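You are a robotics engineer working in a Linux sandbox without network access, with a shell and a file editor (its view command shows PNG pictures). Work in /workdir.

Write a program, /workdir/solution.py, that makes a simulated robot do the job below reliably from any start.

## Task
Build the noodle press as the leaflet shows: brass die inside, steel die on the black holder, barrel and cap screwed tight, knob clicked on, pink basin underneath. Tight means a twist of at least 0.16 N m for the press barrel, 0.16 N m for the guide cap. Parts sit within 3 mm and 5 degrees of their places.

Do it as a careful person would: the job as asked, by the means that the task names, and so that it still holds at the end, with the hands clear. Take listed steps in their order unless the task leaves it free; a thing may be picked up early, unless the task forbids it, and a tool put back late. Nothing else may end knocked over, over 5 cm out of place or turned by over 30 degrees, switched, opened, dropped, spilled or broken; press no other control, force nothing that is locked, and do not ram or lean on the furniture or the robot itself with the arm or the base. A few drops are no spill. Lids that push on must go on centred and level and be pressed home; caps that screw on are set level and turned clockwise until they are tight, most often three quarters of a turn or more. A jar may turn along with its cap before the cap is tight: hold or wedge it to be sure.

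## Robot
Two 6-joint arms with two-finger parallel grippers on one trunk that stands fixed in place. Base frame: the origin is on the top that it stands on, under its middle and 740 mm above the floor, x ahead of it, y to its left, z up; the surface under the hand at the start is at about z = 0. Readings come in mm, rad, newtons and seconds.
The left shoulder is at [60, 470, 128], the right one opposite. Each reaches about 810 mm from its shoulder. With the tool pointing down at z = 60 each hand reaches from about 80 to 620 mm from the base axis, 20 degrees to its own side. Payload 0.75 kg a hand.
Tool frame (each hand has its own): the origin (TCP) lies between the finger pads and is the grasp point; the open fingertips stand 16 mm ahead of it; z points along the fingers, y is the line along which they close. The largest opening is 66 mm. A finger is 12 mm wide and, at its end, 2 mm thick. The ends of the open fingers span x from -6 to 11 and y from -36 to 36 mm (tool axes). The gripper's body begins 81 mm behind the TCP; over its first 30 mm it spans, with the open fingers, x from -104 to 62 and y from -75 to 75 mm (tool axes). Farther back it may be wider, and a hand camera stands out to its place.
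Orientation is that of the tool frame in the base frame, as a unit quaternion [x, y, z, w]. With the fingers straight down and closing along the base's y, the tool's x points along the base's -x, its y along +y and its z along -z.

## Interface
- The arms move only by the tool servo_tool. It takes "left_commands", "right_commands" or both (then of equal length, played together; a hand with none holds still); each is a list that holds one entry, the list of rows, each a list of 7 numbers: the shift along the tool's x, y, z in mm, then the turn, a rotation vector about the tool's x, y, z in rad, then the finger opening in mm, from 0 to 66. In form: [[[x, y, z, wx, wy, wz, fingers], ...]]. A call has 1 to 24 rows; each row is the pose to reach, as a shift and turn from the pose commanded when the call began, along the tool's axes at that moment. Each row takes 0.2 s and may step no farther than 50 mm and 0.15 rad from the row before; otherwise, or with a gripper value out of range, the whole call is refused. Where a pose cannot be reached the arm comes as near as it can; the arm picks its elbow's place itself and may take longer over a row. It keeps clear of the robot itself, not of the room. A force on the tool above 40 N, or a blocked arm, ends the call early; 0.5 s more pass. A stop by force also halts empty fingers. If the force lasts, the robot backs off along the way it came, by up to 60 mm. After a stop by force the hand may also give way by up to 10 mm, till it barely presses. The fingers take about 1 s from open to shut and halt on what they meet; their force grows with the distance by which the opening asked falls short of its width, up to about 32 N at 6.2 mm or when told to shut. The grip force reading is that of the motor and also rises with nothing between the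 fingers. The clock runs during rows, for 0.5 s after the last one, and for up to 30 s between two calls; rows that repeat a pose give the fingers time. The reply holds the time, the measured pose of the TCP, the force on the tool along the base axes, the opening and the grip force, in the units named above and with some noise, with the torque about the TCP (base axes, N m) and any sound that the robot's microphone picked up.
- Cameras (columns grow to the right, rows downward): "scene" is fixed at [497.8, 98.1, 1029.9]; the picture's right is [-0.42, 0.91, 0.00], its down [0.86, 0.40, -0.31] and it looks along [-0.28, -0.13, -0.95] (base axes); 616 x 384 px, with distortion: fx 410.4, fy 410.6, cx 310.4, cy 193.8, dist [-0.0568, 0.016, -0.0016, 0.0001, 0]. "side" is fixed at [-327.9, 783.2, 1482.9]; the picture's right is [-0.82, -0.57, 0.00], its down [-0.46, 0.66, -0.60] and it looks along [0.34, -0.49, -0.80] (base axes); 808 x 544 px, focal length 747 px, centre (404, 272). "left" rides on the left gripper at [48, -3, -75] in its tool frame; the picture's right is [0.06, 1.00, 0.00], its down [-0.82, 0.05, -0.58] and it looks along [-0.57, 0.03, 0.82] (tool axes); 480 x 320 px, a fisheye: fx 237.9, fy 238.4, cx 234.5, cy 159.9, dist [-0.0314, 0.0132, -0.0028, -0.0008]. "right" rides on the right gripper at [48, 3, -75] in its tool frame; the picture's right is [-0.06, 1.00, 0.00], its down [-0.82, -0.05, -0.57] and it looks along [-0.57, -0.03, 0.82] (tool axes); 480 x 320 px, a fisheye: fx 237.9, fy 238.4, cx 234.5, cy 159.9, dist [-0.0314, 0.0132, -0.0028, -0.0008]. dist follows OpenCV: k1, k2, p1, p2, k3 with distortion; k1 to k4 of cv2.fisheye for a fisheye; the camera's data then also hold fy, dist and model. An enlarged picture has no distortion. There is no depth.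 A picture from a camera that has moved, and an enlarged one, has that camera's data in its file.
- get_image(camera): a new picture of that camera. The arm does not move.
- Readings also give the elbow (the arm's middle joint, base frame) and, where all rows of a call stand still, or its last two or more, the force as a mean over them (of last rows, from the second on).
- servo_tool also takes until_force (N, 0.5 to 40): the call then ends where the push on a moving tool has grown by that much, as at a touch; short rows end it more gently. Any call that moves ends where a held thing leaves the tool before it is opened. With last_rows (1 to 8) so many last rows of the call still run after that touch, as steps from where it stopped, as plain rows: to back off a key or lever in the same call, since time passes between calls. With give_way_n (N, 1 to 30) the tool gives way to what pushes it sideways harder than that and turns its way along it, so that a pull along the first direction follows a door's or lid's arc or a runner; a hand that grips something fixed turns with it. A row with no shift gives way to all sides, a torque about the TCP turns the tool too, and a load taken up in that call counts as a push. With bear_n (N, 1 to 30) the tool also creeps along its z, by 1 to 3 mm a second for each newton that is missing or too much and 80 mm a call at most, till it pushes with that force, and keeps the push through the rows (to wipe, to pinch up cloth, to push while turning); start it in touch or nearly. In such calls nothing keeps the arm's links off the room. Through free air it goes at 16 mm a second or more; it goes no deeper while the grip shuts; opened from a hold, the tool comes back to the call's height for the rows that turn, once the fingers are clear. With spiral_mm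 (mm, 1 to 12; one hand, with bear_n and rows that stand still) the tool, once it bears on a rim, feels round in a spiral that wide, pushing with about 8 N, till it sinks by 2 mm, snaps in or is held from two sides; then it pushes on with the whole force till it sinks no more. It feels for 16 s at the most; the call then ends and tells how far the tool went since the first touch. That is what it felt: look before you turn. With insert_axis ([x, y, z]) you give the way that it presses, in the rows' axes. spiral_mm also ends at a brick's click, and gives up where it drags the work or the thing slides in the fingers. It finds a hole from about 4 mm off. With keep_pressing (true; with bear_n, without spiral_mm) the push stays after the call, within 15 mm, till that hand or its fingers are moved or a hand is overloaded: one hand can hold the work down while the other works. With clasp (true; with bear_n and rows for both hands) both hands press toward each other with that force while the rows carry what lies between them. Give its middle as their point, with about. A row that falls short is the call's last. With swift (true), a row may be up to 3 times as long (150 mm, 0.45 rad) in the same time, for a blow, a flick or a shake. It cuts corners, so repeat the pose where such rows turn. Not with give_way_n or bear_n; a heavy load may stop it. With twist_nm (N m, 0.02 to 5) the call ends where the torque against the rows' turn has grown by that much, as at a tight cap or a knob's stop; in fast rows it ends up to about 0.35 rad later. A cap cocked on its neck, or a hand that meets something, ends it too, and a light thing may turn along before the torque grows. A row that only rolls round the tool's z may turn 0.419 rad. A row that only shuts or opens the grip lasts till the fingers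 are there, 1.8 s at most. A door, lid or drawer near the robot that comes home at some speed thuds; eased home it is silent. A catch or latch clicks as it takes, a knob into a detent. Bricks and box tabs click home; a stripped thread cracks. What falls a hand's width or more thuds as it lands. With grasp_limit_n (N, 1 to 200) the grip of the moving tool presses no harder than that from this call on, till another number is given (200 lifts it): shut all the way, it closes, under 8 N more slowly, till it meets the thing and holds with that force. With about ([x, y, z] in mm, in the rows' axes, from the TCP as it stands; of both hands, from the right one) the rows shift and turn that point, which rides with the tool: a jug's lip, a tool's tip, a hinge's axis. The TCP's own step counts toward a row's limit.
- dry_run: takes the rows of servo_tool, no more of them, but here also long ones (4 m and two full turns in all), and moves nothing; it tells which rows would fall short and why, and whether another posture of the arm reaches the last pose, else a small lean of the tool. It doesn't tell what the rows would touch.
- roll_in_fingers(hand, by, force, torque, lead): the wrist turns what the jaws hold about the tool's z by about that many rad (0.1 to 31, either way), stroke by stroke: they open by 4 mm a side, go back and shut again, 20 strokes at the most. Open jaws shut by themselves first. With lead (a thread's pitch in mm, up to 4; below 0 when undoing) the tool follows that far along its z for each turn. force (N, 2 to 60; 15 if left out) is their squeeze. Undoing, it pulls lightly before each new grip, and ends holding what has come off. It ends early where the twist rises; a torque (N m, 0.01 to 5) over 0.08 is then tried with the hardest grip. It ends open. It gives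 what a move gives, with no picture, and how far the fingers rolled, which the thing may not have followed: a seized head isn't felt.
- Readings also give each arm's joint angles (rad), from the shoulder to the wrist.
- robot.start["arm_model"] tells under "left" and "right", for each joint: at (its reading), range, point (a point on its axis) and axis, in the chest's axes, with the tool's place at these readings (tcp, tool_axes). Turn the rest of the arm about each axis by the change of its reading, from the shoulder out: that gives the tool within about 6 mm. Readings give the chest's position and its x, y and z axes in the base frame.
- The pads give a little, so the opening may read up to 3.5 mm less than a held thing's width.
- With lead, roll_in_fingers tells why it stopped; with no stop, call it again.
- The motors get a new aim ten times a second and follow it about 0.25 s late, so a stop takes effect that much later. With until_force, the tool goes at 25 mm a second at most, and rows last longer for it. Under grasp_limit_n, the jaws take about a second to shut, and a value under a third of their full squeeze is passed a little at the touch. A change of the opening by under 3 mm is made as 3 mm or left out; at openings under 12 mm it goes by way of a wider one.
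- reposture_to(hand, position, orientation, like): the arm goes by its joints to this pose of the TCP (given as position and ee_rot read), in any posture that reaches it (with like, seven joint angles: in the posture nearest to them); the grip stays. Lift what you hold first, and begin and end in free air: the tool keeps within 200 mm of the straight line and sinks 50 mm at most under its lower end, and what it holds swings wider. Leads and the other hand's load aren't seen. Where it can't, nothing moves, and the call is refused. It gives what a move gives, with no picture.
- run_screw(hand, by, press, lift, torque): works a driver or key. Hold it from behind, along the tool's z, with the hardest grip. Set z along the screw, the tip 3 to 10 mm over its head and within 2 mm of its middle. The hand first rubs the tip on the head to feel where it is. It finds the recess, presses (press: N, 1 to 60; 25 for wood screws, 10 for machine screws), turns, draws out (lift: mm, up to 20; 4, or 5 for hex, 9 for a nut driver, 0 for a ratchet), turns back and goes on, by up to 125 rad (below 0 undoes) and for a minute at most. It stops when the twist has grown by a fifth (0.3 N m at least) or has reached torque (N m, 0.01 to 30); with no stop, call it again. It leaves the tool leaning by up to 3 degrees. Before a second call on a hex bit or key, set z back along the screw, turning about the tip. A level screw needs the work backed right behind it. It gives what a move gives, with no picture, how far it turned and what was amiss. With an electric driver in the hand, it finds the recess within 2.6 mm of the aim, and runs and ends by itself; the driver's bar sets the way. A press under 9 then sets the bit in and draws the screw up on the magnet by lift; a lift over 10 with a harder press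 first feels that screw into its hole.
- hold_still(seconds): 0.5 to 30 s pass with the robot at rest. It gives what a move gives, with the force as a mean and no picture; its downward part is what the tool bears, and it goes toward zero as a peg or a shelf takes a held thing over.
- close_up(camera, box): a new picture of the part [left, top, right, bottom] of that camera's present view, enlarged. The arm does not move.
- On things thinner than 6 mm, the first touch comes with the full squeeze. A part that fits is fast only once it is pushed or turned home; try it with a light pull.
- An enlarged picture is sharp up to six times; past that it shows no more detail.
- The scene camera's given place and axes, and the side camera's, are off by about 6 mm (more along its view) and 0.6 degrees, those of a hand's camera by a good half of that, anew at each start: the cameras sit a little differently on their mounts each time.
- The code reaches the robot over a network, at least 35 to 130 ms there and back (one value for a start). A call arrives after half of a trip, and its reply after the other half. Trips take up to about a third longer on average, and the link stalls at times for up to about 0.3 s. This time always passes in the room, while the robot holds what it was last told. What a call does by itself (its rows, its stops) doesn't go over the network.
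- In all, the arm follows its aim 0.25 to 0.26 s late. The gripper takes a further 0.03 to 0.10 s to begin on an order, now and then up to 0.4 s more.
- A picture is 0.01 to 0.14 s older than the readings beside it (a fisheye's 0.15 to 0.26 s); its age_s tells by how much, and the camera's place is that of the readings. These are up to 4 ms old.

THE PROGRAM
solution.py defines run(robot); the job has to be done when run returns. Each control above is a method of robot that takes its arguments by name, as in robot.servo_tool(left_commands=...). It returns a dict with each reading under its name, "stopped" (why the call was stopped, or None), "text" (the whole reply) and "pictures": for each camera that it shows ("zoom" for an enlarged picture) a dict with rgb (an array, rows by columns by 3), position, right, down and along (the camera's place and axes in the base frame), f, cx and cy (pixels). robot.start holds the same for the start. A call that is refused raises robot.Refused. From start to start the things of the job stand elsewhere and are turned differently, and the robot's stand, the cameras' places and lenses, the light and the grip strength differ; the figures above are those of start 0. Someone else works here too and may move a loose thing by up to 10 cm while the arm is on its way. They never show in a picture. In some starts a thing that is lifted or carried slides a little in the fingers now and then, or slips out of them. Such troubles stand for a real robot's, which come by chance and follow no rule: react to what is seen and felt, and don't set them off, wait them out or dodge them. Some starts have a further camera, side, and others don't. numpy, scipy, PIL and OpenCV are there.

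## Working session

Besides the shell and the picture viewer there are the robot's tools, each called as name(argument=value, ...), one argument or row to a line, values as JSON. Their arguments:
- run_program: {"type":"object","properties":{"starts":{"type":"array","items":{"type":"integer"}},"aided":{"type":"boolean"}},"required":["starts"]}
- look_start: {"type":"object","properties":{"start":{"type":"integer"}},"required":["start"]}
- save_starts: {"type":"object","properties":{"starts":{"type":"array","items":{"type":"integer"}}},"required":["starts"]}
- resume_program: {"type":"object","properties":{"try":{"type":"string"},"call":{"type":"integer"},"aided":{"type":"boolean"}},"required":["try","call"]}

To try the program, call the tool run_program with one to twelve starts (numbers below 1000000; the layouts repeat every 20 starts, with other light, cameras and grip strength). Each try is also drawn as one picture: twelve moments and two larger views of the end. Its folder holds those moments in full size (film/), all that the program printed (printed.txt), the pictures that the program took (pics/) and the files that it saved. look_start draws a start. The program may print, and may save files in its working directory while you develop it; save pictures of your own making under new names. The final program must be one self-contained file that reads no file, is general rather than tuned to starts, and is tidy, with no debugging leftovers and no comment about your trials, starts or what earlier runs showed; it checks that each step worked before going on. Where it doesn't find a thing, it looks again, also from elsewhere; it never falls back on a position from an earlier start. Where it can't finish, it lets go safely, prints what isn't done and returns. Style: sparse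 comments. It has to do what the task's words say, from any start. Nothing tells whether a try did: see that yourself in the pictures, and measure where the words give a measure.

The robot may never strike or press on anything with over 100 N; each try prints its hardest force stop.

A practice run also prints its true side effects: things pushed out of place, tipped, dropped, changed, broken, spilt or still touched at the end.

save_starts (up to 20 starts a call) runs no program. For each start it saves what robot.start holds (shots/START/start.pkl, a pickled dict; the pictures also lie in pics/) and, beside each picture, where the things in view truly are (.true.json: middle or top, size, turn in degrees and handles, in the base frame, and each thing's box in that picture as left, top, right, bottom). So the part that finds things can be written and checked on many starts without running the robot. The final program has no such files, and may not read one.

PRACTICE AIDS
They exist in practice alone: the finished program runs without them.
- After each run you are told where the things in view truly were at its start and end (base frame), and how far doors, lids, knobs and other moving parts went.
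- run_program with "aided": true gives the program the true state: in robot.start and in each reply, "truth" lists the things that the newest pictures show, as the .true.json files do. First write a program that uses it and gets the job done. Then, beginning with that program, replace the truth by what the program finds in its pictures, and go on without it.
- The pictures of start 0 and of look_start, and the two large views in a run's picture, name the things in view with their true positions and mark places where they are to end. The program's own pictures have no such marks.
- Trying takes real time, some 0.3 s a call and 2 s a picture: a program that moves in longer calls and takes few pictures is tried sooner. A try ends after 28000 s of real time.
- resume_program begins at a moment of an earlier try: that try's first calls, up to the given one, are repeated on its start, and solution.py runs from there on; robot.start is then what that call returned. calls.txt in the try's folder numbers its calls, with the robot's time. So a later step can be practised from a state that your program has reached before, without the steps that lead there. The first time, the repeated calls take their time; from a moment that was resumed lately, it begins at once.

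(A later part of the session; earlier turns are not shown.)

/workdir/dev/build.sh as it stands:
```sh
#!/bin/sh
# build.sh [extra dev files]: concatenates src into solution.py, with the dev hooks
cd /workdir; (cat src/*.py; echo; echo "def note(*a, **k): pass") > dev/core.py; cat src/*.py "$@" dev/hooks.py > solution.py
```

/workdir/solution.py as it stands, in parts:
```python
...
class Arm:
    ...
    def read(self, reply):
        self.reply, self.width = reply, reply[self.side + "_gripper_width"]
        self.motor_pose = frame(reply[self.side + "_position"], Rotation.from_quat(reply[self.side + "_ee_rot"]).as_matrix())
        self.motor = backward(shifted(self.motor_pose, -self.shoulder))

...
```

```bash
cd /workdir && cat src/c_parts.py src/e_bench.py
```

```text
# ---------------------------------------------------------------- parts

class Part:
    """A turned part: z runs along its axis from the middle of its foot.

    pieces: convex profiles with their creases. patch: height, inner and outer radius of its colour.
    tilts: how it may rest on the table. across: its width at the height hold, where the tool's
    point pad takes it. seat: its foot in the stand's frame. gates: heights over the seat where
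    it has to pass a tight place. play, slack: how far aside and how high it may seem when seated."""
    holes, hole, tone, tight, fast = (), 0, ANY, None, True
    play, slack = 3.0, 2.5
    leans, best_lean, lean_cost = range(-55, 56, 5), 10, 1 / 30

    def __init__(self):
        self.profile = np.vstack([profile for profile, _ in self.pieces])
        self.radius, self.height = self.profile.max(0)
        self.middle, self.size = self.height / 2 * Z, max(1.2 * self.radius, 0.6 * self.height)
        self.opening = min(66, self.across + 24)
        self.pose, self.last, self.mounted, self.turns = None, None, False, 0.0

    @property
    def done(self):
        return self.mounted and self.fast

    def fills(self, width):
        return -5 < width - self.across < 4

    def outline(self, eye):
        return np.vstack([lathe(profile, eye, creases, self.tone) for profile, creases in self.pieces])

    def marks(self, eye):
        return [ring(p + self.height * Z, self.hole, -BRIGHT, int(6 + 3 * self.hole)) for p in self.holes if eye[2] > self.height]

    def edges(self, eye):
        return np.vstack([self.outline(eye), *self.marks(eye)])

    def solids(self, T):
        return [turned_solid(T, profile) for profile, _ in self.pieces]

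    def balls(self):
        """Small balls (x, y, z, radius) along the part's rims."""
        return np.array([[*(r - 2) * heading(a)[:2], np.clip(z, 2, self.height - 2), 2] for profile, _ in self.pieces
                         for r, z in (profile[0], max(profile), profile[-1]) for a in np.arange(12) * np.pi / 6])

    def exposed(self, view, T, others):
        """How much of the part a view shows."""
        P = carry(T, self.outline(carry(inv(T), view.eye))[::3, :3])
        return (view.inside(view.project(P)) & ~hidden([*others, *view.fingers], P, view.eye, -2)).mean()

    def lowest(self, T):
        return T[2, 3] + (self.profile[:, 1] * T[2, 2] - self.profile[:, 0] * np.sin(tilt(T))).min()

    def resting(self, place, degrees, yaw=0.0):
        """The pose on the table with its middle over a place."""
        T = frame(place, rot(yaw * Z) @ rot(degrees * DEG * Y)) @ frame(-self.middle)
        return shifted(T, -self.lowest(T) * Z)

    def rested(self, T):
        """The pose without the tilt that the camera's errors give it."""
        return turned(T, swing(T[:3, 2], Z), carry(T, self.hold * Z)) if tilt(T) < 0.06 else T

    def locate(self, view, T, spread, reach, others, axes=np.eye(3), prior=None):
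        prior = T if prior is None else prior
        plain = Outline(self) if len(self.holes) > 1 else self
        T = slide(view, plain, T, others, reach)[0] if reach else T
        T = fit([view], plain, T, spread, [5, 3, 1.7], others, axes, prior).pose
        if len(self.holes) > 1:
            E = np.vstack(self.marks(T[2, 2] * 500 * Z))
            rims = np.array([E[:, :3] + d * E[:, 6:9] for d in (-0.5, 0.5)])
            turns = [frame(R=rot(a * Z)) for a in np.arange(0, 60, 2) * DEG]
            turn = max(turns, key=lambda U: np.diff(view.sample(view.project(carry(T @ U, rims)))[..., 0].mean(1)))
            T = T @ turn
            prior = prior @ frame(R=rot(rotvec(inv(prior) @ T) * Z))
        return fit([view], self, T, spread, [1.7, 1, 0.6], others, axes, prior)

    def grasp(self, lean, height=None):
        """The tool's pose in the part's frame."""
        R = attitude(0, lean * DEG)
        return frame(((height or self.hold) + 3 * abs(np.sin(lean * DEG))) * Z - R @ self.pad, R)

    def grasps(self):
        """Grasps, each with how much it is to be avoided."""
        return [(self.grasp(lean), self.lean_cost * abs(lean - self.best_lean)) for lean in self.leans]

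    def ways_in(self):
        """Places of the foot, from the seat, that lead to it."""
        return [[(self.gates[0] + 15) * Z, 0 * Z]]


class Outline:
    def __init__(self, part):
        self.edges, self.solids, self.middle = part.outline, part.solids, part.middle


def circle_of(n, r, start=0.0):
    return [r * heading(start + 2 * np.pi * i / n) for i in range(n)]


class Die(Part):
    pieces = ([(20.2, 15), (21, 14.2), (21, 4.6)], ()), ([(13.9, 4.6), (13.9, 1.2), (12.5, 0)], ())
    patch, tilts = (12, 15, 27), (0, 180)
    across, hold, pad, gates = 42, 9, np.array([4, 0, 14.0]), (5,)

    def marks(self, eye):
        return super().marks(eye) if eye[2] > 0 else [ring(p, self.hole, -BRIGHT, int(6 + 3 * self.hole)) for p in self.holes]


class BrassDie(Die):
    name, colour, tone = "brass die", "brass", WARM
    holes, hole = [0 * X, *circle_of(6, 5.5), *circle_of(12, 11, 15 * DEG)], 1.07
    seat = NECK - 5 * Z


class SteelDie(Die):
    name, colour = "steel die", "steel"
    holes, hole = [0 * X, *circle_of(6, 9.1)], 2.6
    seat = HOLDER - 5 * Z


class Barrel(Part):
    name, colour = "barrel", "steel"
    pieces = ([(24.3, 85), (25, 74), (25, 19.1)], (0,)), ([(25, 19.1), (28.3, 17.1), (28.3, 0)], (0, 1, 2))
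    patch, tilts = (32, 18, 55), (93, 0, 180)
    across, hold, pad = 50, 50, np.array([2, 0, 4.0])
    leans, best_lean, lean_cost = range(-110, 111, 10), 0, 1 / 150
    seat, gates, slack = 92 * Z, (11,), 4
    tight, turning, fast = 85.7, 45, False

    def marks(self, eye):
        return [ring(85 * Z, 22.1)] if eye[2] > 85 else [ring(0 * Z, 22)] if eye[2] < 0 else []


class Plunger(Part):
    name, colour = "plunger", "steel"
    pieces = (([(3.2, 125), (5, 123.2), (5, 108.6)], ()), ([(5.9, 108.6), (5.9, 14.4)], ()),
              ([(20, 14.4), (20.8, 13.5), (20.8, 0)], ()))
    patch, tilts = (11, 15, 30), (0, 98)
    across, hold, pad = 12, 90, np.array([2, 0, 5.0])
    leans, best_lean, lean_cost = range(-100, 101, 5), 30, 1 / 60
    seat, gates, play, slack = 103 * Z, (68,), 6, 12


class Cap(Part):
    name, colour, tone = "cap", "brass", WARM
    pieces = ([(27.4, 21), (28.5, 19.5), (28.5, 0)], ()),
    holes, hole = [0 * X], 6.8
    patch, tilts = (16, 23, 36), (0, 180, 90)
    across, hold, pad = 57, 10, np.array([3, 0, 10.0])
    best_lean = 20
    seat, gates, slack = 163 * Z, (65, 8), 3.5
    tight, turning, fast = 157, 12, False

    def marks(self, eye):
        return super().marks(eye) if eye[2] > 0 else [ring(0 * Z, 25)]


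class Knob(Part):
    name, colour = "knob", "walnut"
    pieces = (([(15.5, 36), (20.2, 34.5), (22.1, 32.6), (23, 30.3), (23, 21.8), (21.6, 19.3), (13, 14)], ()),
              ([(13, 14), (13, 0)], ()))
    patch, tilts = (27, 17, 32), (0, 180, 90, 65)
    across, hold, pad = 46, 26, np.array([3, 0, 8.0])
    best_lean = 20
    seat, gates, play, slack, fast = 212 * Z, (16,), 4.5, 5, False


class Basin(Part):
    name, colour = "basin", "pink"
    pieces = ([(70, 46.5), (63.5, 25.4), (48.5, 0.5)], (0,)),
    patch, tilts = (35, 55, 80), (0,)
    across, hold, pad = 3, 35, np.array([3, 0, 5.0])
    seat, gates, play = 4 * Z, (3,), 2.2

    def grasps(self):
        """The fingers straddle the wall."""
        turns = [(rot(-17 * DEG * X) @ attitude(yaw, lean * DEG), lean) for yaw in (0, np.pi) for lean in range(-30, 41, 10)]
        return [(frame((0, 65, self.hold) - R @ self.pad, R), abs(lean) / 40) for R, lean in turns]

    def ways_in(self):
        low = np.array([-16, 0, 10])
        return [[low + 110 * heading(a) + 85 * Z, low + 110 * heading(a), low, 0 * Z] for a in (95 * DEG, 135 * DEG, 180 * DEG)]


# ---------------------------------------------------------------- the bench

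def red_rings(view):
    P = table_grid((40, 560), (-260, 260), 84, 2)
    x, y = np.mgrid[-46:47:2, -46:47:2]
    r = np.hypot(x, y)
    band = (r > 24) & (r < 36)
    kernel = (1.0 * band - (r < 20) - ((r > 39) & (r < 45) & (x < 20))) / band.sum()
    return [P[i] for i in peaks(cv2.filter2D(colour_share(view, P, "red"), -1, kernel), 0.25, 20, 3)]


def best_fit(fits):
    return max(fits, key=lambda seen: seen.share, default=Fit(ORIGIN, 0.0, None))


class Bench:
    """What stands where, and how that is found out."""

    def __init__(self, robot):
        self.arms = Arm(robot, "right"), Arm(robot, "left")
        self.cameras = [FixedCamera(robot, name) for name in ("scene", "side") if name in robot.start["pictures"]]
        self.parts = Basin(), SteelDie(), BrassDie(), Barrel(), Plunger(), Cap(), Knob()
        self.model, self.stand = Stand(), None
        self.backdrop = Leaflet().solids(frame(400 * X), 2000)

    def other(self, arm):
        return self.arms[arm is self.arms[0]]

    def missing(self):
        return [part for part in self.parts if part.pose is None and all(arm.held is not part for arm in self.arms)]

    def fixtures(self, *without):
        stand = [] if self.stand is None else self.model.solids(self.stand)
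        mounted = [solid for part in self.parts if part.mounted and part not in without for solid in part.solids(part.pose)]
        return [table, *robot_solids(), *self.backdrop, *stand, *mounted]

    def loose(self, *without):
        return [solid for part in self.parts if part.pose is not None and not part.mounted and part not in without
                for solid in part.solids(part.pose)]

    def solids(self, arm, *without):
        """All that an arm must keep clear of, with the room that missing parts may take."""
        unsure = [cylinder(ORIGIN, 2000, 0, 130) if part.last is None else cylinder(frame(part.last * [1, 1, 0]), 170, 0, max(part.height, 60))
                  for part in self.missing()]
        return [*self.fixtures(*without), *self.loose(*without), *unsure, self.other(arm).solid()]

    def screens(self, view, *without):
        """What may hide a part in a view."""
        held = view.camera.held if view.tool is not None else None
        return [*self.fixtures(*without)[1:], *self.loose(*without),
                *(held.solids(view.tool @ view.camera.holding) if held and held not in without else [])]

    def park(self, *arms):
        for arm in arms or self.arms:
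            if not arm.parked:
                arm.go(arm.park, self.solids(arm))

    # --- the stand

    def survey(self):
        for arm in self.arms:
            arm.follow(arm.paced([arm.joints, arm.raised(arm.joints, 70), arm.park]))
            arm.find_fingers(arm.look().pic)
        for view in self.overviews([np.array([x, 0, 50]) for x in (300, 200, 400)]):
            seen = self.see_stand(view)
            if seen.share > 0.6:
                break
        else:
            raise Trouble("the stand is not in sight")
        self.stand = frame(seen.pose[:3, 3] * [1, 1, 0])
        self.backdrop = Leaflet().solids(shifted(self.stand, 215 * X), 2000)
        pics = [(arm, pic) for arm in self.arms for pic in self.calibrate(arm)]
        self.stand = shifted(self.stand, -np.mean([arm.errors[12:15] for arm in self.arms], 0) * [1, 1, 0])
        for arm in self.arms:
            arm.base_doubt = 3
            arm.refit(self.stand)
            note("errors", arm.side, arm.errors[:6] / DEG, arm.errors[12:18])
        note("stand", self.stand[:3, 3])
        for camera in self.cameras:
            seen = self.see_stand(camera.look())
            if seen.share > 0.6:
                camera.correction = self.stand @ inv(seen.pose)
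        self.see_leaflet([arm.view(pic) for arm, pic in pics] + [camera.look() for camera in self.cameras])
        for arm in self.arms:
            arm.view(arm.look().pic)

    def see_stand(self, view):
        fits = []
        for place in red_rings(view):
            T = frame(place * [1, 1, 0])
            if view.tool is None:
                zoom = view.camera.zoom(view, carry(T, Stand.middle), 170)
                fits.append(fit([zoom], self.model, T, [10, 10, 6, 0.008, 0.008, 0.02], [10, 6, 4, 2.5]))
            else:
                fits.append(fit([view], self.model, T, [20, 20, 15, 0.06, 0.06, 0.06], [16, 12, 8, 5, 3, 2]))
            note("see stand", fits[-1].share, fits[-1].pose[:3, 3], rotvec(fits[-1].pose) / DEG, show=(zoom if view.tool is None else view, self.model, fits[-1].pose, ()))
            if fits[-1].share > 0.7:
                break
        return best_fit(fits)

    def calibrate(self, arm):
        """Looks at the stand from postures that differ as much as may be."""
        self.park(self.other(arm))
        done, pics = [], []
        for far in (330, 290, 250, 220, 220, 220, 260, 300, 240):
            postures = arm.viewpoints(carry(self.stand, Stand.middle), far, self.solids(arm), sides=(-0.25, 0, 0.25) if done else (0,))
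            postures = postures[np.abs(postures[:, 5]) < 1.6]
            if not len(postures) or len(arm.sightings) >= 6:
                continue
            apart = np.linalg.norm((postures[:, None] - done) * [3, 2, 2, 1.5, 1.5, 0.7], axis=2).min(1) if done else -np.abs(postures[:, 5])
            done.append(postures[apart.argmax()])
            arm.go(done[-1], self.solids(arm))
            view = arm.look()
            if not arm.knows_fingers:
                arm.find_fingers(view.pic)
            seen = self.see_stand(view)
            if seen.share > 0.6:
                arm.calibrate(view, seen, self.stand)
            pics.append(view.pic)
        self.park(arm)
        if len(arm.sightings) < 3:
            raise Trouble(f"the {arm.side} hand's camera doesn't make out the stand")
        return pics

    def see_leaflet(self, views):
        E = Leaflet().edges(None)
        poses = np.array([self.stand @ frame((x, y, 0), rot(yaw * DEG * Z))
                          for x in range(200, 310, 4) for y in range(-140, 170, 6) for yaw in range(-10, 11, 2)])
        inner, outer = (np.swapaxes(poses[:, :3, :3] @ (E[:, :3] + d * E[:, 6:9]).T, 1, 2) + poses[:, None, :3, 3] for d in (-4, 4))
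        score = 0
        for view in views:
            a, b = view.project(inner), view.project(outer)
            score += (np.tanh(contrast(view.sample(a) - view.sample(b), E[:, 9:]) / 0.2) * view.inside(a) * view.inside(b)).mean(1) / len(views)
        note("leaflet", score.max(), poses[score.argmax()][:3, 3], rotvec(poses[score.argmax()])[2] / DEG)
        if score.max() > 0.12:
            self.backdrop = Leaflet().solids(poses[score.argmax()], 220)

    def sight(self, arm):
        """Takes a picture and corrects the arm's pose by the stand in it."""
        view = arm.look()
        others = [solid for part in self.parts if part.pose is not None and part not in self.model.fixed for solid in part.solids(part.pose)]
        others += arm.held.solids(view.tool @ arm.holding) if arm.held else []
        seen = fit([view], self.model, self.stand, [4, 4, 4, 0.012, 0.012, 0.012], [6, 4, 2.5, 1.5], others)
        note("sight", seen.share, carry(seen.pose, NECK) - carry(self.stand, NECK), rotvec(seen.pose) / DEG, show=(view, self.model, seen.pose, others))
        if seen.share > 0.5:
            arm.calibrate(view, seen, self.stand)
        return arm.view(view.pic)

    # --- the parts

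    def overviews(self, places):
        """Pictures from the fixed cameras, then from a hand over each place."""
        self.park()
        for camera in self.cameras:
            yield camera.look()
        for place in places:
            for arm in sorted(self.arms, key=lambda arm: np.linalg.norm(arm.shoulder - place)):
                if not arm.held and self.look_from_afar(arm, place, 290):
                    yield arm.look()
                    break

    def look_from_afar(self, arm, place, far=210):
        postures = arm.viewpoints(place, far, self.solids(arm), leans=(-0.25, 0, 0.25))
        if len(postures):
            self.park(self.other(arm))
            arm.opening = 66
            arm.go(postures[np.abs(postures[:, 3:] - [0, 1.2, 0]).sum(1).argmin()], self.solids(arm))
        return len(postures) > 0

    def find(self, *views):
        """Finds the missing parts, in the given views if it can."""
        sweep = [np.array([x, y, 0]) for x, y in ((130, -170), (330, -250), (130, 170), (330, 250), (500, -300), (500, 300), (120, 0),
                                                  (0, -230), (0, 230), (300, -450), (300, 450), (300, 0))]
        places = [part.last * [1, 1, 0] for part in self.missing() if part.last is not None] + sweep
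        for view in chain(views, self.overviews(places)):
            for part in sorted(self.missing(), key=lambda part: -part.height * part.radius):
                self.spot(view, part)
            if not self.missing():
                return
        raise Trouble("not found: " + ", ".join(part.name for part in self.missing()))

    def spot(self, view, part):
        others, fits = self.screens(view, part), []
        for place in blobs(view, part.colour, *part.patch):
            if distance(others, place) > 3 and best_fit(fits).share < 0.75:
                fits.append(self.recognise(view.camera.zoom(view, place, part.size + 30), part, place, others))
        seen = best_fit(fits)
        if seen.share > 0.52:
            part.pose = self.grounded(part, seen.pose)

    def recognise(self, view, part, place, others):
        """The best fit among the ways in which a part may rest near a place."""
        fits = []
        for degrees in part.tilts:
            guesses = [self.grounded(part, part.resting(place, degrees, yaw)) for yaw in np.arange(0, 360 if degrees % 180 else 1, 15) * DEG]
            T, _ = max((slide(view, Outline(part), T, others, 22) for T in guesses), key=lambda result: result[1])
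            sight = carry(T, part.middle) - view.eye
            T = shifted(T, sight * (guesses[0][2, 3] - T[2, 3]) / sight[2])
            T, share, information = part.locate(view, T, [6, 6, 1.5 if view.tool is None else 4, 0.015, 0.015, 0.15], 0, others)
            share *= min(1, part.exposed(view, T, others) / 0.85) ** 2 * (distance(others, carry(T, part.balls()[:, :3])).min() > -6)
            fits.append(Fit(T, share - 0.1 * (degrees != part.tilts[0]), information))
            note("recognise", part.name, degrees, share, carry(T, part.middle), show=(view, part, T, others))
            if share > 0.85:
                break
        return best_fit(fits)

    def grounded(self, part, T):
        """The pose, lowered onto the table or the stand's plate if it is near that."""
        floor = 4 * (self.model.solids(self.stand)[0](carry(T, part.middle) * [1, 1, 0] + Z) < 0)
        return shifted(T, (floor - part.lowest(T)) * Z) if abs(part.lowest(T) - floor) < 7 else T
```

```bash
cd /workdir && cat src/d_arm.py dev/hooks.py dev/ov.py dev/calls.py
```

```text
# ---------------------------------------------------------------- arms

DOWN = np.diag([-1.0, 1, -1])
LOW = np.array([-0.95, -1.75, 0.5, -2.95, 0.25, -2.95])
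HIGH = np.array([1.315, 1.18, 3.0, 2.95, 2.15, 2.95])
FRICTION = np.array([0.004, 0.011, 0.011, 0.009, 0.006, 0.009])


def attitude(yaw, lean=0.0, side=0.0):
    """Fingers down, leaning toward the heading yaw; the camera looks that way too."""
    return rot(yaw * Z) @ rot(-lean * Y) @ rot(side * X) @ DOWN


def spin(axis, a):
    return Rotation.from_rotvec(np.multiply.outer(np.ravel(a), axis)).as_matrix().reshape(np.shape(a) + (3, 3))


def forward(q):
    """The tool's poses and the elbow's places, from the shoulder."""
    upper = spin(Z, q[..., 0]) @ spin(Y, q[..., 1])
    fore = upper @ spin(Y, q[..., 2])
    elbow = upper @ [59.55, 0, 300]
    T = np.tile(np.eye(4), q.shape[:-1] + (1, 1))
    T[..., :3, :3] = fore @ spin(Z, q[..., 3]) @ spin(Y, q[..., 4]) @ spin(Z, q[..., 5])
    T[..., :3, 3] = elbow + 300 * fore[..., 2] + 199.7 * T[..., :3, 2]
    return T, elbow


def backward(T):
    """The joint angles; out of reach the elbow comes out straight."""
    x, y, z = np.moveaxis(T[..., :3, 3] - 199.7 * T[..., :3, 2], -1, 0)
    upper, kink = np.hypot(59.55, 300), np.arctan2(59.55, 300)
    bend = np.arccos(np.clip((x * x + y * y + z * z - upper ** 2 - 300 ** 2) / (600 * upper), -1, 1))
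    waist = np.arctan2(y, x)
    shoulder = np.arctan2(np.hypot(x, y), z) - np.arctan2(300 * np.sin(bend), upper + 300 * np.cos(bend)) - kink
    M = np.swapaxes(spin(Z, waist) @ spin(Y, shoulder + bend + kink), -1, -2) @ T[..., :3, :3]
    return np.stack([waist, shoulder, bend + kink, np.arctan2(M[..., 1, 2], M[..., 0, 2]),
                     np.arccos(np.clip(M[..., 2, 2], -1, 1)), np.arctan2(M[..., 2, 1], -M[..., 2, 0])], -1)


def between(A, B, n):
    d, w = B[:3, 3] - A[:3, 3], rotvec(B @ inv(A))
    return np.array([frame(A[:3, 3] + k * d, rot(k * w) @ A[:3, :3]) for k in np.arange(1, n + 1) / n])


def gap(A, B):
    return np.linalg.norm(B[:3, 3] - A[:3, 3]), np.linalg.norm(rotvec(B @ inv(A)))


def hand_balls(width):
    """Balls (x, y, z, radius) that cover the hand."""
    balls = []
    for z in (16, 8, 0, -10, -22, -36, -50, -64):
        k = 16 - z
        balls += [(x, s * (width / 2 + y), z, 1 + k / 14) for s in (1, -1) for x in (-1.2 - 0.36 * k, 4, 9.6 + 0.2 * k) for y in (0.1 * k, 2 + 0.44 * k)]
    balls += [(x, y, z, 20) for x in (-18, 18) for y in np.linspace(-62, 62, 6) for z in (-92, -112)]
    balls += [(x, y, z, 20) for x in (-50, -76, -102) for y in (-15, 15) for z in (-110, -135)]
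    balls += [(52, 0, -80, 22), (45, 0, -105, 22)] + [(0, 0, z, 42) for z in (-140, -170, -200)]
    return np.array(balls)


class Arm:
    """Poses and joint angles are the true ones, as the camera has calibrated them, unless named motor."""

    def __init__(self, robot, side):
        self.robot, self.side = robot, side
        self.shoulder = np.array([60, 470 if side == "left" else -470, 128.0])
        self.errors, self.trim, self.sightings, self.base_doubt = np.zeros(21), np.eye(4), [], 15
        self.read(robot.start)
        self.aim, self.opening, self.held, self.holding = self.motor_pose, 66.0, None, None
        self.usual = self.motor
        self.park = backward(frame((240, -0.04 * self.shoulder[1], 172), DOWN))
        self.band = np.array([-FRICTION, FRICTION]) - [0, 0.004, 0, 0, 0, 0]
        self.given_mount = inv(self.motor_pose) @ camera_frame(robot.start["pictures"][side])
        self.mount, self.knows_fingers = self.given_mount, False

    def read(self, reply):
        self.reply, self.width = reply, reply[self.side + "_gripper_width"]
        self.motor_pose = frame(reply[self.side + "_position"], Rotation.from_quat(reply[self.side + "_ee_rot"]).as_matrix())
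        self.motor = backward(shifted(self.motor_pose, -self.shoulder))

    def corrected(self, motor, errors):
        return motor + errors[:6] + errors[6:12] * (motor - self.usual)

    def motor_for(self, q):
        return (q - self.errors[:6] + self.errors[6:12] * self.usual) / (1 + self.errors[6:12])

    def room(self, q):
        """How far a posture keeps from the joints' limits."""
        motor = self.motor_for(q) * [-np.sign(self.shoulder[1]), 1, 1, 1, 1, 1]
        return np.minimum(motor - LOW, HIGH - motor).min(-1)

    def base(self):
        return self.trim @ frame(self.shoulder + self.errors[12:15])

    def flange(self):
        return frame(self.errors[15:18], rot(self.errors[18:]))

    def pose_at(self, q):
        return self.base() @ forward(q)[0] @ self.flange()

    def joints_for(self, T):
        return backward(inv(self.base()) @ T @ inv(self.flange()))

    @property
    def joints(self):
        return self.corrected(self.motor, self.errors)

    @property
    def pose(self):
        return self.pose_at(self.joints)

    @property
    def foot(self):
        """Where the held part's foot is."""
        return carry(self.pose, self.holding[:3, 3])

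    @property
    def twist(self):
        """The torque with which the hand turns clockwise, seen from above."""
        return self.reply[self.side + "_moment"][2]

    @property
    def parked(self):
        return np.abs(self.joints - self.park).max() < 0.15

    def bearing(self, P):
        return np.arctan2(*(P - self.shoulder)[1::-1])

    def solid(self):
        T, elbow = forward(self.joints)
        wrist = carry(T, -199.7 * Z)
        centres = carry(self.base(), np.vstack([np.linspace(0 * Z, elbow, 6), np.linspace(elbow, wrist, 7), np.linspace(wrist, T[:3, 3], 4)]))
        radii = np.r_[np.full(13, 60), 70, 125, 100, 50]
        return lambda P: (np.linalg.norm(P[..., None, :] - centres, axis=-1) - radii).min(-1)

    # --- seeing

    def view(self, pic):
        motor = backward(shifted(camera_frame(pic) @ inv(self.given_mount), -self.shoulder))
        tool = self.pose_at(self.corrected(motor, self.errors))
        view = View(pic, tool @ self.mount, tool, Fingers(self.width).shape(tool))
        view.camera = self
        self.motor = view.motor = motor
        return view

    def look(self):
        return self.view(self.robot.get_image(camera=self.side)["pictures"][self.side])

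    def zoom(self, view, P, radius):
        half = radius * view.scale(P)
        if half > 170:
            return view
        return self.view(close_up(self.robot, self.side, view, P, np.clip(half, 40, 150) * np.ones(2)))

    def find_fingers(self, pic):
        """Measures where the camera sits on the hand."""
        view, fingers = View(pic, self.given_mount), Fingers(self.width)
        T = slide(view, fingers, ORIGIN, (), 8)[0]
        T, share, _ = fit([view], fingers, T, [4, 4, 5, 0.004, 0.004, 0.004], [6, 5, 3, 2, 1, 0.5], prior=ORIGIN)
        note("fingers", self.side, share, T[:3, 3])
        if share > 0.8:
            self.mount, self.knows_fingers = inv(T) @ self.given_mount, True

    def calibrate(self, view, seen, stand):
        """Fits the arm's errors to all views of the stand so far; what is left of the last is trimmed off."""
        doubt = np.linalg.inv(seen.information + np.diag(np.repeat([30, 0.1], 3) ** -2.0))
        weight = np.linalg.cholesky(np.linalg.inv(doubt + np.diag(np.repeat([0.4, 0.002], 3) ** 2))).T
        self.sightings.append((view.motor, inv(seen.pose) @ view.T, weight))
        left = self.refit(stand)
        local = np.diag(np.repeat([2, 0.003], 3) ** 2)
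        x = -local @ np.linalg.solve(local + doubt, left)
        self.trim = shifted(turned(ORIGIN, x[3:], carry(stand, Stand.middle)), x[:3])

    def refit(self, stand):
        motors, cameras, weights = map(np.array, zip(*self.sightings))
        cameras = stand @ cameras
        spread = np.repeat([0.04, 0.008, self.base_doubt, 0.8, 0.004], [6, 6, 3, 3, 3])
        spread[14] = 1.5

        def misses(x):
            e = x * spread
            T = frame(self.shoulder + e[12:15]) @ forward(self.corrected(motors, e))[0] @ frame(e[15:18], rot(e[18:])) @ self.mount
            turn = Rotation.from_matrix(T[:, :3, :3] @ np.swapaxes(cameras[:, :3, :3], 1, 2)).as_rotvec()
            return np.hstack([(T - cameras)[:, :3, 3] + np.cross(turn, carry(stand, Stand.middle) - cameras[:, :3, 3]), turn])

        def misfit(x):
            return np.r_[(weights @ misses(x)[..., None]).ravel(), x]

        x = self.errors / spread
        for step in range(4):
            r = misfit(x)
            J = np.stack([(misfit(x + 1e-4 * e) - r) / 1e-4 for e in np.eye(len(x))], 1)
            w = 1 / (1 + (r / 4) ** 2) if step and len(motors) > 4 else np.ones(len(r))
            x = x - np.linalg.solve((J.T * w) @ J, (J.T * w) @ r)
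        self.errors, self.trim = x * spread, np.eye(4)
        return misses(x)[-1]

    # --- moving

    def rows(self, aims):
        return {self.side + "_commands": [[[*map(float, D[:3, 3]), *map(float, rotvec(D)), self.opening] for D in inv(self.aim) @ np.array(aims)]]}

    def send(self, aims, opening=None, **options):
        """Plays motor poses as rows. Returns why the call was stopped, or None."""
        self.opening = self.opening if opening is None else float(opening)
        far, angle = gap(self.aim, aims[0])
        aims = [*between(self.aim, aims[0], int(max(far / 45, angle / 0.14)) + 1), *aims[1:]][:24]
        reply = self.robot.servo_tool(**self.rows(aims), **options)
        self.read(reply)
        stopped = reply["stopped"] or ("out of reach" if "out of reach" in reply["text"] else None)
        self.aim = self.motor_pose if stopped or "bear_n" in options else aims[-1]
        if self.held and self.opening == 0 and ("left the tool" in reply["text"] or self.width < self.held.across - 7):
            part, self.held = self.held, None
            part.last = carry(self.pose @ self.holding, part.middle)
            raise Trouble(f"the {part.name} slipped out of the fingers")
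        return stopped

    def follow(self, path, rest=True, **options):
        """Follows joint angles row by row, leading each joint by its friction."""
        motors = self.motor_for(np.array(path))
        middle, half = self.band.mean(0), (self.band[1] - self.band[0]) / 2
        push, pushes = np.zeros(6), []
        for step in np.diff([self.motor, *motors], axis=0):
            push = np.clip(push + step / 0.001, -1, 1)
            pushes.append(push)
        aims = list(motors + middle + half * np.array(pushes))
        if rest:
            aims += [aims[-1], aims[-1], motors[-1] + middle]
        aims = list(frame(self.shoulder) @ forward(np.array(aims))[0])
        while aims:
            stopped = self.send(aims[:22], **options)
            if stopped:
                return stopped
            aims = aims[22:]
        if rest and not options:
            short = np.clip(motors[-1] - self.motor, -0.008, 0.008) * 0.6
            self.band += [short * (push < -0.9), short * (push > 0.9)]
            self.band[1] = np.maximum(self.band[1], self.band[0] + 0.002)

    def paced(self, corners, step=30):
        """Rows along straight lines in joint space, with a soft start and end."""
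        dense = np.vstack([np.linspace(a, b, 40) for a, b in zip(corners, corners[1:])])
        T = forward(dense)[0]
        turn = Rotation.from_matrix(T[1:, :3, :3] @ np.swapaxes(T[:-1, :3, :3], 1, 2)).magnitude()
        cost = np.max([np.linalg.norm(np.diff(T[:, :3, 3], axis=0), axis=1) / step, turn / 0.105,
                       np.abs(np.diff(dense, axis=0)).max(1) / 0.14], axis=0)
        s = np.r_[0, np.cumsum(cost + 1e-9)]
        n = int(s[-1]) + 3
        speed = np.minimum(1, np.minimum(np.arange(n) + 1, n - np.arange(n)) / 2.5)
        at = np.cumsum(speed) / speed.sum() * s[-1]
        return np.stack([np.interp(at, s, column) for column in dense.T], 1)

    def straight(self, T, step=12, **options):
        far, angle = gap(self.pose, T)
        path = self.joints_for(between(self.pose, T, int(max(far / step, angle / 0.07)) + 1))
        if self.room(path).min() < -0.12 or np.abs(np.diff([self.joints, *path], axis=0)).max() > 0.6:
            raise Trouble(f"the {self.side} arm can't reach that far")
        return self.follow(path, **options)

    def move(self, T, step=12):
        stopped = self.straight(T, step)
        if stopped:
            raise Trouble(f"the {self.side} arm was stopped: {stopped}")

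    def bear(self, force, rows, **options):
        """Creeps down till the hand pushes with a force."""
        return self.send([self.aim] * rows, bear_n=force, insert_axis=[*map(float, -self.pose[2, :3])], **options)

    def settle(self, T, point, across, height, tries=8):
        """Steps up to a pose till a point of the tool's frame is in its place. The wrist takes the last steps."""
        for _ in range(tries):
            miss, angle = carry(T, point) - carry(self.pose, point), gap(self.pose, T)[1]
            aside = np.hypot(*miss[:2])
            if aside < across and abs(miss[2]) < height and angle < 0.025:
                break
            if aside < 2.2 and abs(miss[2]) < height and angle < 0.016:
                J = ((self.pose_at(self.joints + 1e-4 * np.eye(6)[3:5]) - self.pose) @ np.r_[point, 1])[:, :2] / 1e-4
                step = np.linalg.solve(J @ J.T + 900 * np.eye(2), J @ miss[:2])
                aim = backward(shifted(self.aim, -self.shoulder)) + np.r_[0, 0, 0, step, 0]
                stopped = self.send([shifted(forward(aim)[0], self.shoulder)] * 2)
            else:
                stopped = self.straight(T)
            if stopped:
                raise Trouble(f"the {self.side} arm was stopped: {stopped}")

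    def grip(self, opening, **options):
        self.send([self.aim] * 2, opening, **options)

    def clearances(self, q, solids, balls):
        """How far each of the hand's balls, and eight along the forearm, stay from the solids at each posture."""
        T, elbow = forward(q)
        P = balls[:, :3] @ np.swapaxes(T[..., :3, :3], -1, -2) + T[..., None, :3, 3]
        k = np.linspace(0, 1, 9)[1:, None]
        wrist = T[..., :3, 3] - 199.7 * T[..., :3, 2]
        P = np.concatenate([P, elbow[..., None, :] * k + wrist[..., None, :] * (1 - k)], -2)
        return distance(solids, carry(self.base(), P)) - np.r_[balls[:, 3], np.full(8, 42)]

    def clearance(self, q, solids):
        balls = hand_balls(max(self.width, self.opening))
        if self.held:
            load = self.held.balls()
            balls = np.vstack([balls, np.c_[carry(self.holding, load[:, :3]), load[:, 3]]])
        return self.clearances(q, solids, balls).min(-1)

    def raised(self, q, height):
        T = shifted(self.pose_at(q), height * Z)
        wrist = carry(T, -199.7 * Z) - self.shoulder
        inward = max(0, np.hypot(*wrist[:2]) - np.sqrt(max(590 ** 2 - wrist[2] ** 2, 0)))
        return self.joints_for(shifted(T, -inward * unit(wrist * [1, 1, 0])))

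    def route(self, goal, solids):
        """The shortest way by joints, lifted at either end as need be, that keeps well clear."""
        start, ways = self.joints, []
        for a, b in [(0, 0), *((a, b) for a in (0, 50, 120, 200, 300) for b in (0, 50, 120, 200, 300) if a or b)]:
            corners = [start, self.raised(start, a), self.raised(goal, b), goal]
            if self.room(np.array(corners[1:3])).min() > min(self.room(start), 0) - 0.02:
                ways.append(self.paced(corners))
        ends = self.clearance(np.array([start, goal]), solids)
        best = None
        for way in sorted(ways, key=len):
            P = self.pose_at(np.array([start, *way]))[:, :3, 3]
            wanted = np.minimum(25, np.minimum(ends[0] + 0.3 * np.linalg.norm(P - P[0], axis=1), ends[1] + 0.3 * np.linalg.norm(P - P[-1], axis=1)))
            lack = (wanted[1:] - self.clearance(way, solids)).max()
            if best is None or lack < best[0]:
                best = lack, way
            if lack < 2:
                break
        if best is None or best[0] > 14:
            raise Trouble(f"the {self.side} arm has no clear way")
        return best[1]

    def go(self, goal, solids):
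        way = self.route(goal, solids)
        self.trim = np.eye(4)
        stopped = self.follow(way)
        if stopped:
            raise Trouble(f"the {self.side} arm was stopped: {stopped}")

    def viewpoints(self, P, far, solids, leans=(0, 0.25, 0.5), sides=(0,)):
        """Clear postures from which the camera sees a point, just below the fingertips."""
        R = np.array([attitude(self.bearing(P) + a, b, c) for a in np.arange(-2.4, 2.5, 0.3) for b in leans for c in sides])
        T = np.tile(np.eye(4), (len(R), 1, 1))
        T[:, :3, :3], T[:, :3, 3] = R, P - R @ (self.mount[:3, 3] + far * np.array([-0.33, 0, 0.944]))
        q = self.joints_for(T)
        q = q[self.room(q) > 0.03]
        return q[self.clearance(q, solids) > 20] if len(q) else q

import pickle, time
np.set_printoptions(suppress=True, linewidth=200, precision=2)
NAMES = dict(zip(("basin", "steel die", "brass die", "barrel", "plunger", "cap", "knob"), ("noodle basin", "coarse die", "fine die", "press barrel", "press plunger", "guide cap", "wooden knob")))
DEV = {}
def dev_overlay(view, model, T, others=()):
    E = visible_edges(view, model, T, others); im = view.rgb.copy()
    if len(E):
        sc = view.scale(carry(T, model.middle)); P, uv, n, off, f = seek_edges(view, E, T, max(2, .8 * sc))
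        for u, g, ok in zip(uv, off, f): cv2.circle(im, tuple(int(round(x * 8)) for x in u), 8, (0, 255, 0) if ((ok > 0) & (abs(g) < max(.9, .3 * sc))).any() else (0, 80, 255), -1, cv2.LINE_AA, 3)
    return im[::-1, ::-1] if view.tool is not None else im
def note(*a, show=None):
    n = len(DEV["robot"].log) - 1
    if "log" not in DEV: DEV["log"] = open("log.txt", "w"); DEV["k"] = 0
    txt = " ".join(f"{x:.2f}" if isinstance(x, (float, np.floating)) else str(x) for x in a)
    if show is not None:
        DEV["k"] += 1; cv2.imwrite(f"o{DEV['k']:04d}.jpg", dev_overlay(*show)[..., ::-1], [1, 80]); txt += f" #{DEV['k']}"
    print(n, txt, file=DEV["log"], flush=True)
def said(r): return " / ".join(l for l in r["text"].split("\n") if not l.startswith(("t:", "left_", "right_", "chest", "left joints", "right joints")))[:400]
def truth(*names):
    for t in DEV["robot"].get_image(camera="scene").get("truth", []):
        if any(n in t["name"] for n in names): note("TRUTH", {k: v for k, v in t.items() if k not in ("size", "box")})
class Recorder:
    def __init__(s, robot):
        s.robot, s.start, s.Refused = robot, robot.start, robot.Refused
        s.log = [("start", {}, s.strip(robot.start))]
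    def strip(s, r): return {**r, "pictures": {k: {a: b for a, b in p.items() if a != "rgb"} for k, p in r.get("pictures", {}).items()}}
    def __getattr__(s, name):
        def call(**kw):
            try: r = getattr(s.robot, name)(**kw)
            except s.Refused as e:
                s.log.append((name, kw, str(e))); raise
            s.log.append((name, kw, s.strip(r)))
            if name == "servo_tool" and said(r).strip(" /"): note("  >>", r["stopped"], said(r))
            return r
        return call
_run = run
def run(robot):
    r = DEV["robot"] = Recorder(robot); t = time.process_time()
    try: _run(r)
    except Exception as e:
        import traceback
        print("CRASH", repr(e)[:300], [f"{f.name}:{f.lineno}" for f in traceback.extract_tb(e.__traceback__)][-5:])
    finally:
        note("END cpu", time.process_time() - t)
        pickle.dump(r.log, open("calls.pkl", "wb"))
# ov.py RUN width n1 n2 a-b ... : sheet of overlays
from util import *
d=sys.argv[1]; w=int(sys.argv[2]); ns=[]
for a in sys.argv[3:]:
    ns+=list(range(int(a.split('-')[0]),int(a.split('-')[-1])+1))
ims=[cv2.imread(f'{d}/o{n:04d}.jpg')[...,::-1] for n in ns]
sheet('v/a.png',[cv2.resize(i,(w*i.shape[1]//max(i.shape[:2]),w*i.shape[0]//max(i.shape[:2])),interpolation=cv2.INTER_AREA) for i in ims],max(1,min(len(ims),1300//w)),ns)
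from util import *
d=sys.argv[1]; c=pickle.load(open(d+'/calls.pkl','rb'))
a,b=(int(sys.argv[2]),int(sys.argv[3])) if len(sys.argv)>3 else (len(c)-int(sys.argv[2]),len(c))
for i in range(a,min(b,len(c))):
    n,kw,r=c[i]
    side='left' if 'left_commands' in kw or kw.get('hand')=='left' else 'right'
    o={k:(np.round(v,2).tolist() if not isinstance(v,str) else v) for k,v in kw.items() if 'commands' not in k}
    if side+'_commands' in kw: rows=kw[side+'_commands'][0]; o['rows']=(len(rows),np.round(rows[-1],2).tolist())
    print(i,n,side[0],o)
    if isinstance(r,str): print('   REFUSED',r); continue
    if side+'_position' in r:
        print('   t',r['t'],r[side+'_position'],'F',r[side+'_wrist_force'],'M',r[side+'_moment'],'w',r[side+'_gripper_width'],r[side+'_finger_force'],*( ['q',r[side+'_joint angles']] if 'q' in sys.argv else []))
        x=[l for l in r['text'].split('\n') if not l.startswith(('t:','left_','right_','chest','left joints','right joints'))]
        if x or r['stopped']: print('   >>',r['stopped'],'|',' / '.join(x)[:420])
    elif n=='dry_run': print('   ',r['text'][:400])
```

```bash
cd /workdir && dev/build.sh && python -c "import ast;ast.parse(open('solution.py').read())"
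```

```text
(no output)
```

run_program(
  starts=[51,52,53,54,47,50],
  aided=true,
)

```text
start 51: the program ran to its end; ended at 264 s after 191 calls; force stops 0; side effects: np bowl is still touched; picture: runs/032_start51/film.png
truly, at the start (base frame, mm): noodle basin middle [125.0, 164.0, 24.0], turned -48.0 degrees; fine die middle [251.0, -144.0, 8.0], turned -72.0 degrees; coarse die middle [77.0, -129.0, 8.0], turned 152.0 degrees; press plunger middle [199.0, -238.0, 63.0], turned 178.0 degrees; press barrel middle [396.0, 190.0, 27.0], turned -49.0 degrees; guide cap middle [492.0, -213.0, 11.0], turned 20.0 degrees; wooden knob middle [287.0, -279.0, 18.0], turned 0.0 degrees; leaflet middle [578.0, 59.0, 133.0], turned -91.0 degrees
truly, at the end (base frame, mm): noodle basin middle [300.0, 510.0, 262.0], turned 24.0 degrees; fine die middle [251.0, -144.0, 8.0], turned -72.0 degrees; coarse die middle [77.0, -129.0, 8.0], turned 152.0 degrees; press plunger middle [199.0, -238.0, 63.0], turned 178.0 degrees; press barrel middle [396.0, 190.0, 27.0], turned -49.0 degrees; guide cap middle [492.0, -213.0, 11.0], turned 20.0 degrees; wooden knob middle [287.0, -279.0, 18.0], turned 0.0 degrees
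69 no way to set the basin on
92 the basin is not seen in the fingers
105 the basin is not where it should be
124 the basin is not seen in the fingers
137 the basin is not where it should be
157 the basin is not seen in the fingers
170 the basin is not where it should be
191 the basin is not seen in the fingers
Stopped: the basin is not seen in the fingers
Not done: basin, steel die, brass die, barrel, plunger, cap, knob

start 52: the program ran to its end; ended at 781 s after 548 calls; force stops 2, the hardest at 49 N; side effects: np cap is still touched; picture: runs/032_start52/film.png
truly, at the start (base frame, mm): noodle basin middle [153.0, 157.0, 24.0], turned -6.0 degrees; fine die middle [236.0, -210.0, 8.0], turned -85.0 degrees; coarse die middle [229.0, -345.0, 8.0], turned 179.0 degrees; press plunger middle [383.0, -193.0, 63.0], turned -115.0 degrees; press barrel middle [378.0, 204.0, 27.0], turned 43.0 degrees; guide cap middle [402.0, -370.0, 11.0], turned 2.0 degrees; wooden knob middle [166.0, -208.0, 18.0], turned -165.0 degrees; leaflet middle [565.0, 8.0, 133.0], turned -91.0 degrees
truly, at the end (base frame, mm): noodle basin middle [317.0, 9.0, 28.0], turned 8.0 degrees; fine die middle [317.0, 11.0, 96.0], turned -6.0 degrees; coarse die middle [353.0, -98.0, 21.0], turned -119.0 degrees; press plunger middle [320.0, 26.0, 169.0], turned -75.0 degrees; press barrel middle [317.0, 10.0, 128.0], turned 39.0 degrees; guide cap middle [320.0, 24.0, 173.0], turned 157.0 degrees; wooden knob middle [166.0, -208.0, 18.0], turned -165.0 degrees; leaflet middle [565.0, 8.0, 133.0], turned -91.0 degrees
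81 the basin is not seen in the fingers
270 the left arm was stopped: stopped in row 13 (left hand): the force on the tool passed its limit at 40 N (the readings are from after the stop); the commanded pose is now the measured one
346 the plunger is not seen in the fingers
359 the plunger is not where it should be
404 the plunger is caught on its way down
417 the plunger is not where it should be
527 the cap is not where it should be
530 the left arm can't reach that far
533 the left arm can't reach that far
536 the left arm can't reach that far
539 the left arm can't reach that far
542 the left arm can't reach that far
545 the left arm can't reach that far
548 the left arm can't reach that far
Stopped: the left arm can't reach that far
CRASH Trouble('the left arm has no clear way') ['run:1723', 'run:1681', 'park:1101', 'go:1030', 'route:1026']

start 53: the program ran to its end; ended at 270 s after 191 calls; force stops 0; side effects: none; picture: runs/032_start53/film.png
truly, at the start (base frame, mm): noodle basin middle [207.0, 296.0, 24.0], turned 96.0 degrees; fine die middle [206.0, -297.0, 8.0], turned -12.0 degrees; coarse die middle [255.0, -146.0, 8.0], turned -9.0 degrees; press plunger middle [336.0, -145.0, 63.0], turned -116.0 degrees; press barrel middle [377.0, 286.0, 27.0], turned -173.0 degrees; guide cap middle [485.0, -289.0, 11.0], turned 138.0 degrees; wooden knob middle [310.0, -262.0, 18.0], turned 44.0 degrees; leaflet middle [568.0, 41.0, 133.0], turned -94.0 degrees
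truly, at the end (base frame, mm): noodle basin middle [300.0, 309.0, 44.0], turned -88.0 degrees; fine die middle [206.0, -297.0, 8.0], turned -12.0 degrees; coarse die middle [255.0, -146.0, 8.0], turned -9.0 degrees; press plunger middle [336.0, -145.0, 63.0], turned -116.0 degrees; press barrel middle [380.0, 271.0, 27.0], turned -90.0 degrees; guide cap middle [485.0, -289.0, 11.0], turned 138.0 degrees; wooden knob middle [310.0, -262.0, 18.0], turned 44.0 degrees
78 the basin is not seen in the fingers
91 the basin is not where it should be
111 the basin is not seen in the fingers
125 the basin is not where it should be
144 the basin is not seen in the fingers
157 the basin is not where it should be
177 the basin is not seen in the fingers
191 the basin is not where it should be
Stopped: the basin is not where it should be
Not done: basin, steel die, brass die, barrel, plunger, cap, knob

start 54: the program ran to its end; ended at 193 s after 145 calls; force stops 1, the hardest at 40 N; side effects: np bowl is still touched; picture: runs/032_start54/film.png
truly, at the start (base frame, mm): noodle basin middle [227.0, 203.0, 24.0], turned 167.0 degrees; fine die middle [169.0, -135.0, 8.0], turned -157.0 degrees; coarse die middle [242.0, -331.0, 8.0], turned -80.0 degrees; press plunger middle [73.0, -218.0, 63.0], turned -85.0 degrees; press barrel middle [350.0, 347.0, 27.0], turned -22.0 degrees; guide cap middle [327.0, -220.0, 11.0], turned 21.0 degrees; wooden knob middle [355.0, -352.0, 18.0], turned 176.0 degrees; leaflet middle [561.0, 1.0, 133.0], turned -87.0 degrees
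truly, at the end (base frame, mm): noodle basin middle [303.0, 31.0, 77.0], turned 168.0 degrees; fine die middle [169.0, -135.0, 8.0], turned -157.0 degrees; coarse die middle [242.0, -331.0, 8.0], turned -80.0 degrees; press plunger middle [73.0, -218.0, 63.0], turned -85.0 degrees; press barrel middle [350.0, 347.0, 27.0], turned -22.0 degrees; guide cap middle [327.0, -220.0, 11.0], turned 21.0 degrees; wooden knob middle [355.0, -352.0, 18.0], turned 176.0 degrees; leaflet middle [561.0, 1.0, 133.0], turned -87.0 degrees
101 the basin doesn't sit right
121 the basin is not seen in the fingers
125 no place to put the basin down
129 no place to put the basin down
133 no place to put the basin down
137 no place to put the basin down
141 no place to put the basin down
145 no place to put the basin down
Stopped: no place to put the basin down
CRASH Trouble('the right arm was stopped: stopped in row 4 (right hand): the force on the tool passed its limit at 40 N (the readings are from after the stop); the commanded pose is now the measured one') ['run:1723', 'run:1681', 'park:1101', 'go:1034']

start 47: the program ran to its end; ended at 322 s after 272 calls; force stops 1, the hardest at 40 N; side effects: none; picture: runs/032_start47/film.png
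truly, at the start (base frame, mm): noodle basin middle [124.0, 254.0, 24.0], turned -155.0 degrees; fine die middle [266.0, -282.0, 8.0], turned -153.0 degrees; coarse die middle [281.0, -207.0, 8.0], turned -124.0 degrees; press plunger middle [244.0, -424.0, 63.0], turned 75.0 degrees; press barrel middle [297.0, 237.0, 27.0], turned 83.0 degrees; guide cap middle [-27.0, -192.0, 11.0], turned -117.0 degrees; wooden knob middle [458.0, -292.0, 18.0], turned 67.0 degrees; leaflet middle [483.0, 33.0, 133.0], turned -91.0 degrees
truly, at the end (base frame, mm): noodle basin middle [121.0, 126.0, 26.0], turned -169.0 degrees; fine die middle [266.0, -282.0, 8.0], turned -153.0 degrees; coarse die middle [281.0, -207.0, 8.0], turned -124.0 degrees; press plunger middle [244.0, -424.0, 63.0], turned 75.0 degrees; press barrel middle [298.0, 237.0, 27.0], turned 85.0 degrees; guide cap middle [-27.0, -192.0, 11.0], turned -117.0 degrees; wooden knob middle [458.0, -292.0, 18.0], turned 67.0 degrees; leaflet middle [483.0, 33.0, 133.0], turned -91.0 degrees
72 the basin is not where it should be
116 the basin doesn't sit right
141 the basin slipped out of the fingers
161 no way to set the basin on
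185 the basin is not seen in the fingers
209 the basin slipped out of the fingers
252 the basin doesn't sit right
272 the left arm was stopped: stopped in row 8 (left hand): the force on the tool passed its limit at 40 N (the readings are from after the stop); the commanded pose is now the measured one
Stopped: the left arm was stopped: stopped in row 8 (left hand): the force on the tool passed its limit at 40 N (the readings are from after the stop); the commanded pose is now the measured one
CRASH Trouble('the basin slipped out of the fingers') ['run:1681', 'park:1101', 'go:1032', 'follow:928', 'send:912']

start 50: the program ran to its end; ended at 158 s after 113 calls; force stops 0; side effects: np bowl is still touched; picture: runs/032_start50/film.png
truly, at the start (base frame, mm): noodle basin middle [103.0, 213.0, 24.0], turned -13.0 degrees; fine die middle [254.0, -162.0, 8.0], turned -7.0 degrees; coarse die middle [362.0, -215.0, 8.0], turned -155.0 degrees; press plunger middle [329.0, -297.0, 63.0], turned 49.0 degrees; press barrel middle [302.0, 331.0, 27.0], turned -160.0 degrees; guide cap middle [173.0, -222.0, 11.0], turned 142.0 degrees; wooden knob middle [227.0, -350.0, 18.0], turned 125.0 degrees; leaflet middle [481.0, 60.0, 133.0], turned -90.0 degrees
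truly, at the end (base frame, mm): noodle basin middle [298.0, 391.0, 263.0], turned 24.0 degrees; fine die middle [254.0, -162.0, 8.0], turned -7.0 degrees; coarse die middle [362.0, -215.0, 8.0], turned -155.0 degrees; press plunger middle [329.0, -297.0, 63.0], turned 49.0 degrees; press barrel middle [302.0, 331.0, 27.0], turned -160.0 degrees; guide cap middle [173.0, -222.0, 11.0], turned 142.0 degrees; wooden knob middle [227.0, -350.0, 18.0], turned 125.0 degrees
85 no way to set the basin on
89 no place to put the basin down
93 no place to put the basin down
97 no place to put the basin down
101 no place to put the basin down
105 no place to put the basin down
109 no place to put the basin down
113 no place to put the basin down
Stopped: no place to put the basin down
Not done: basin, steel die, brass die, barrel, plunger, cap, knob
```

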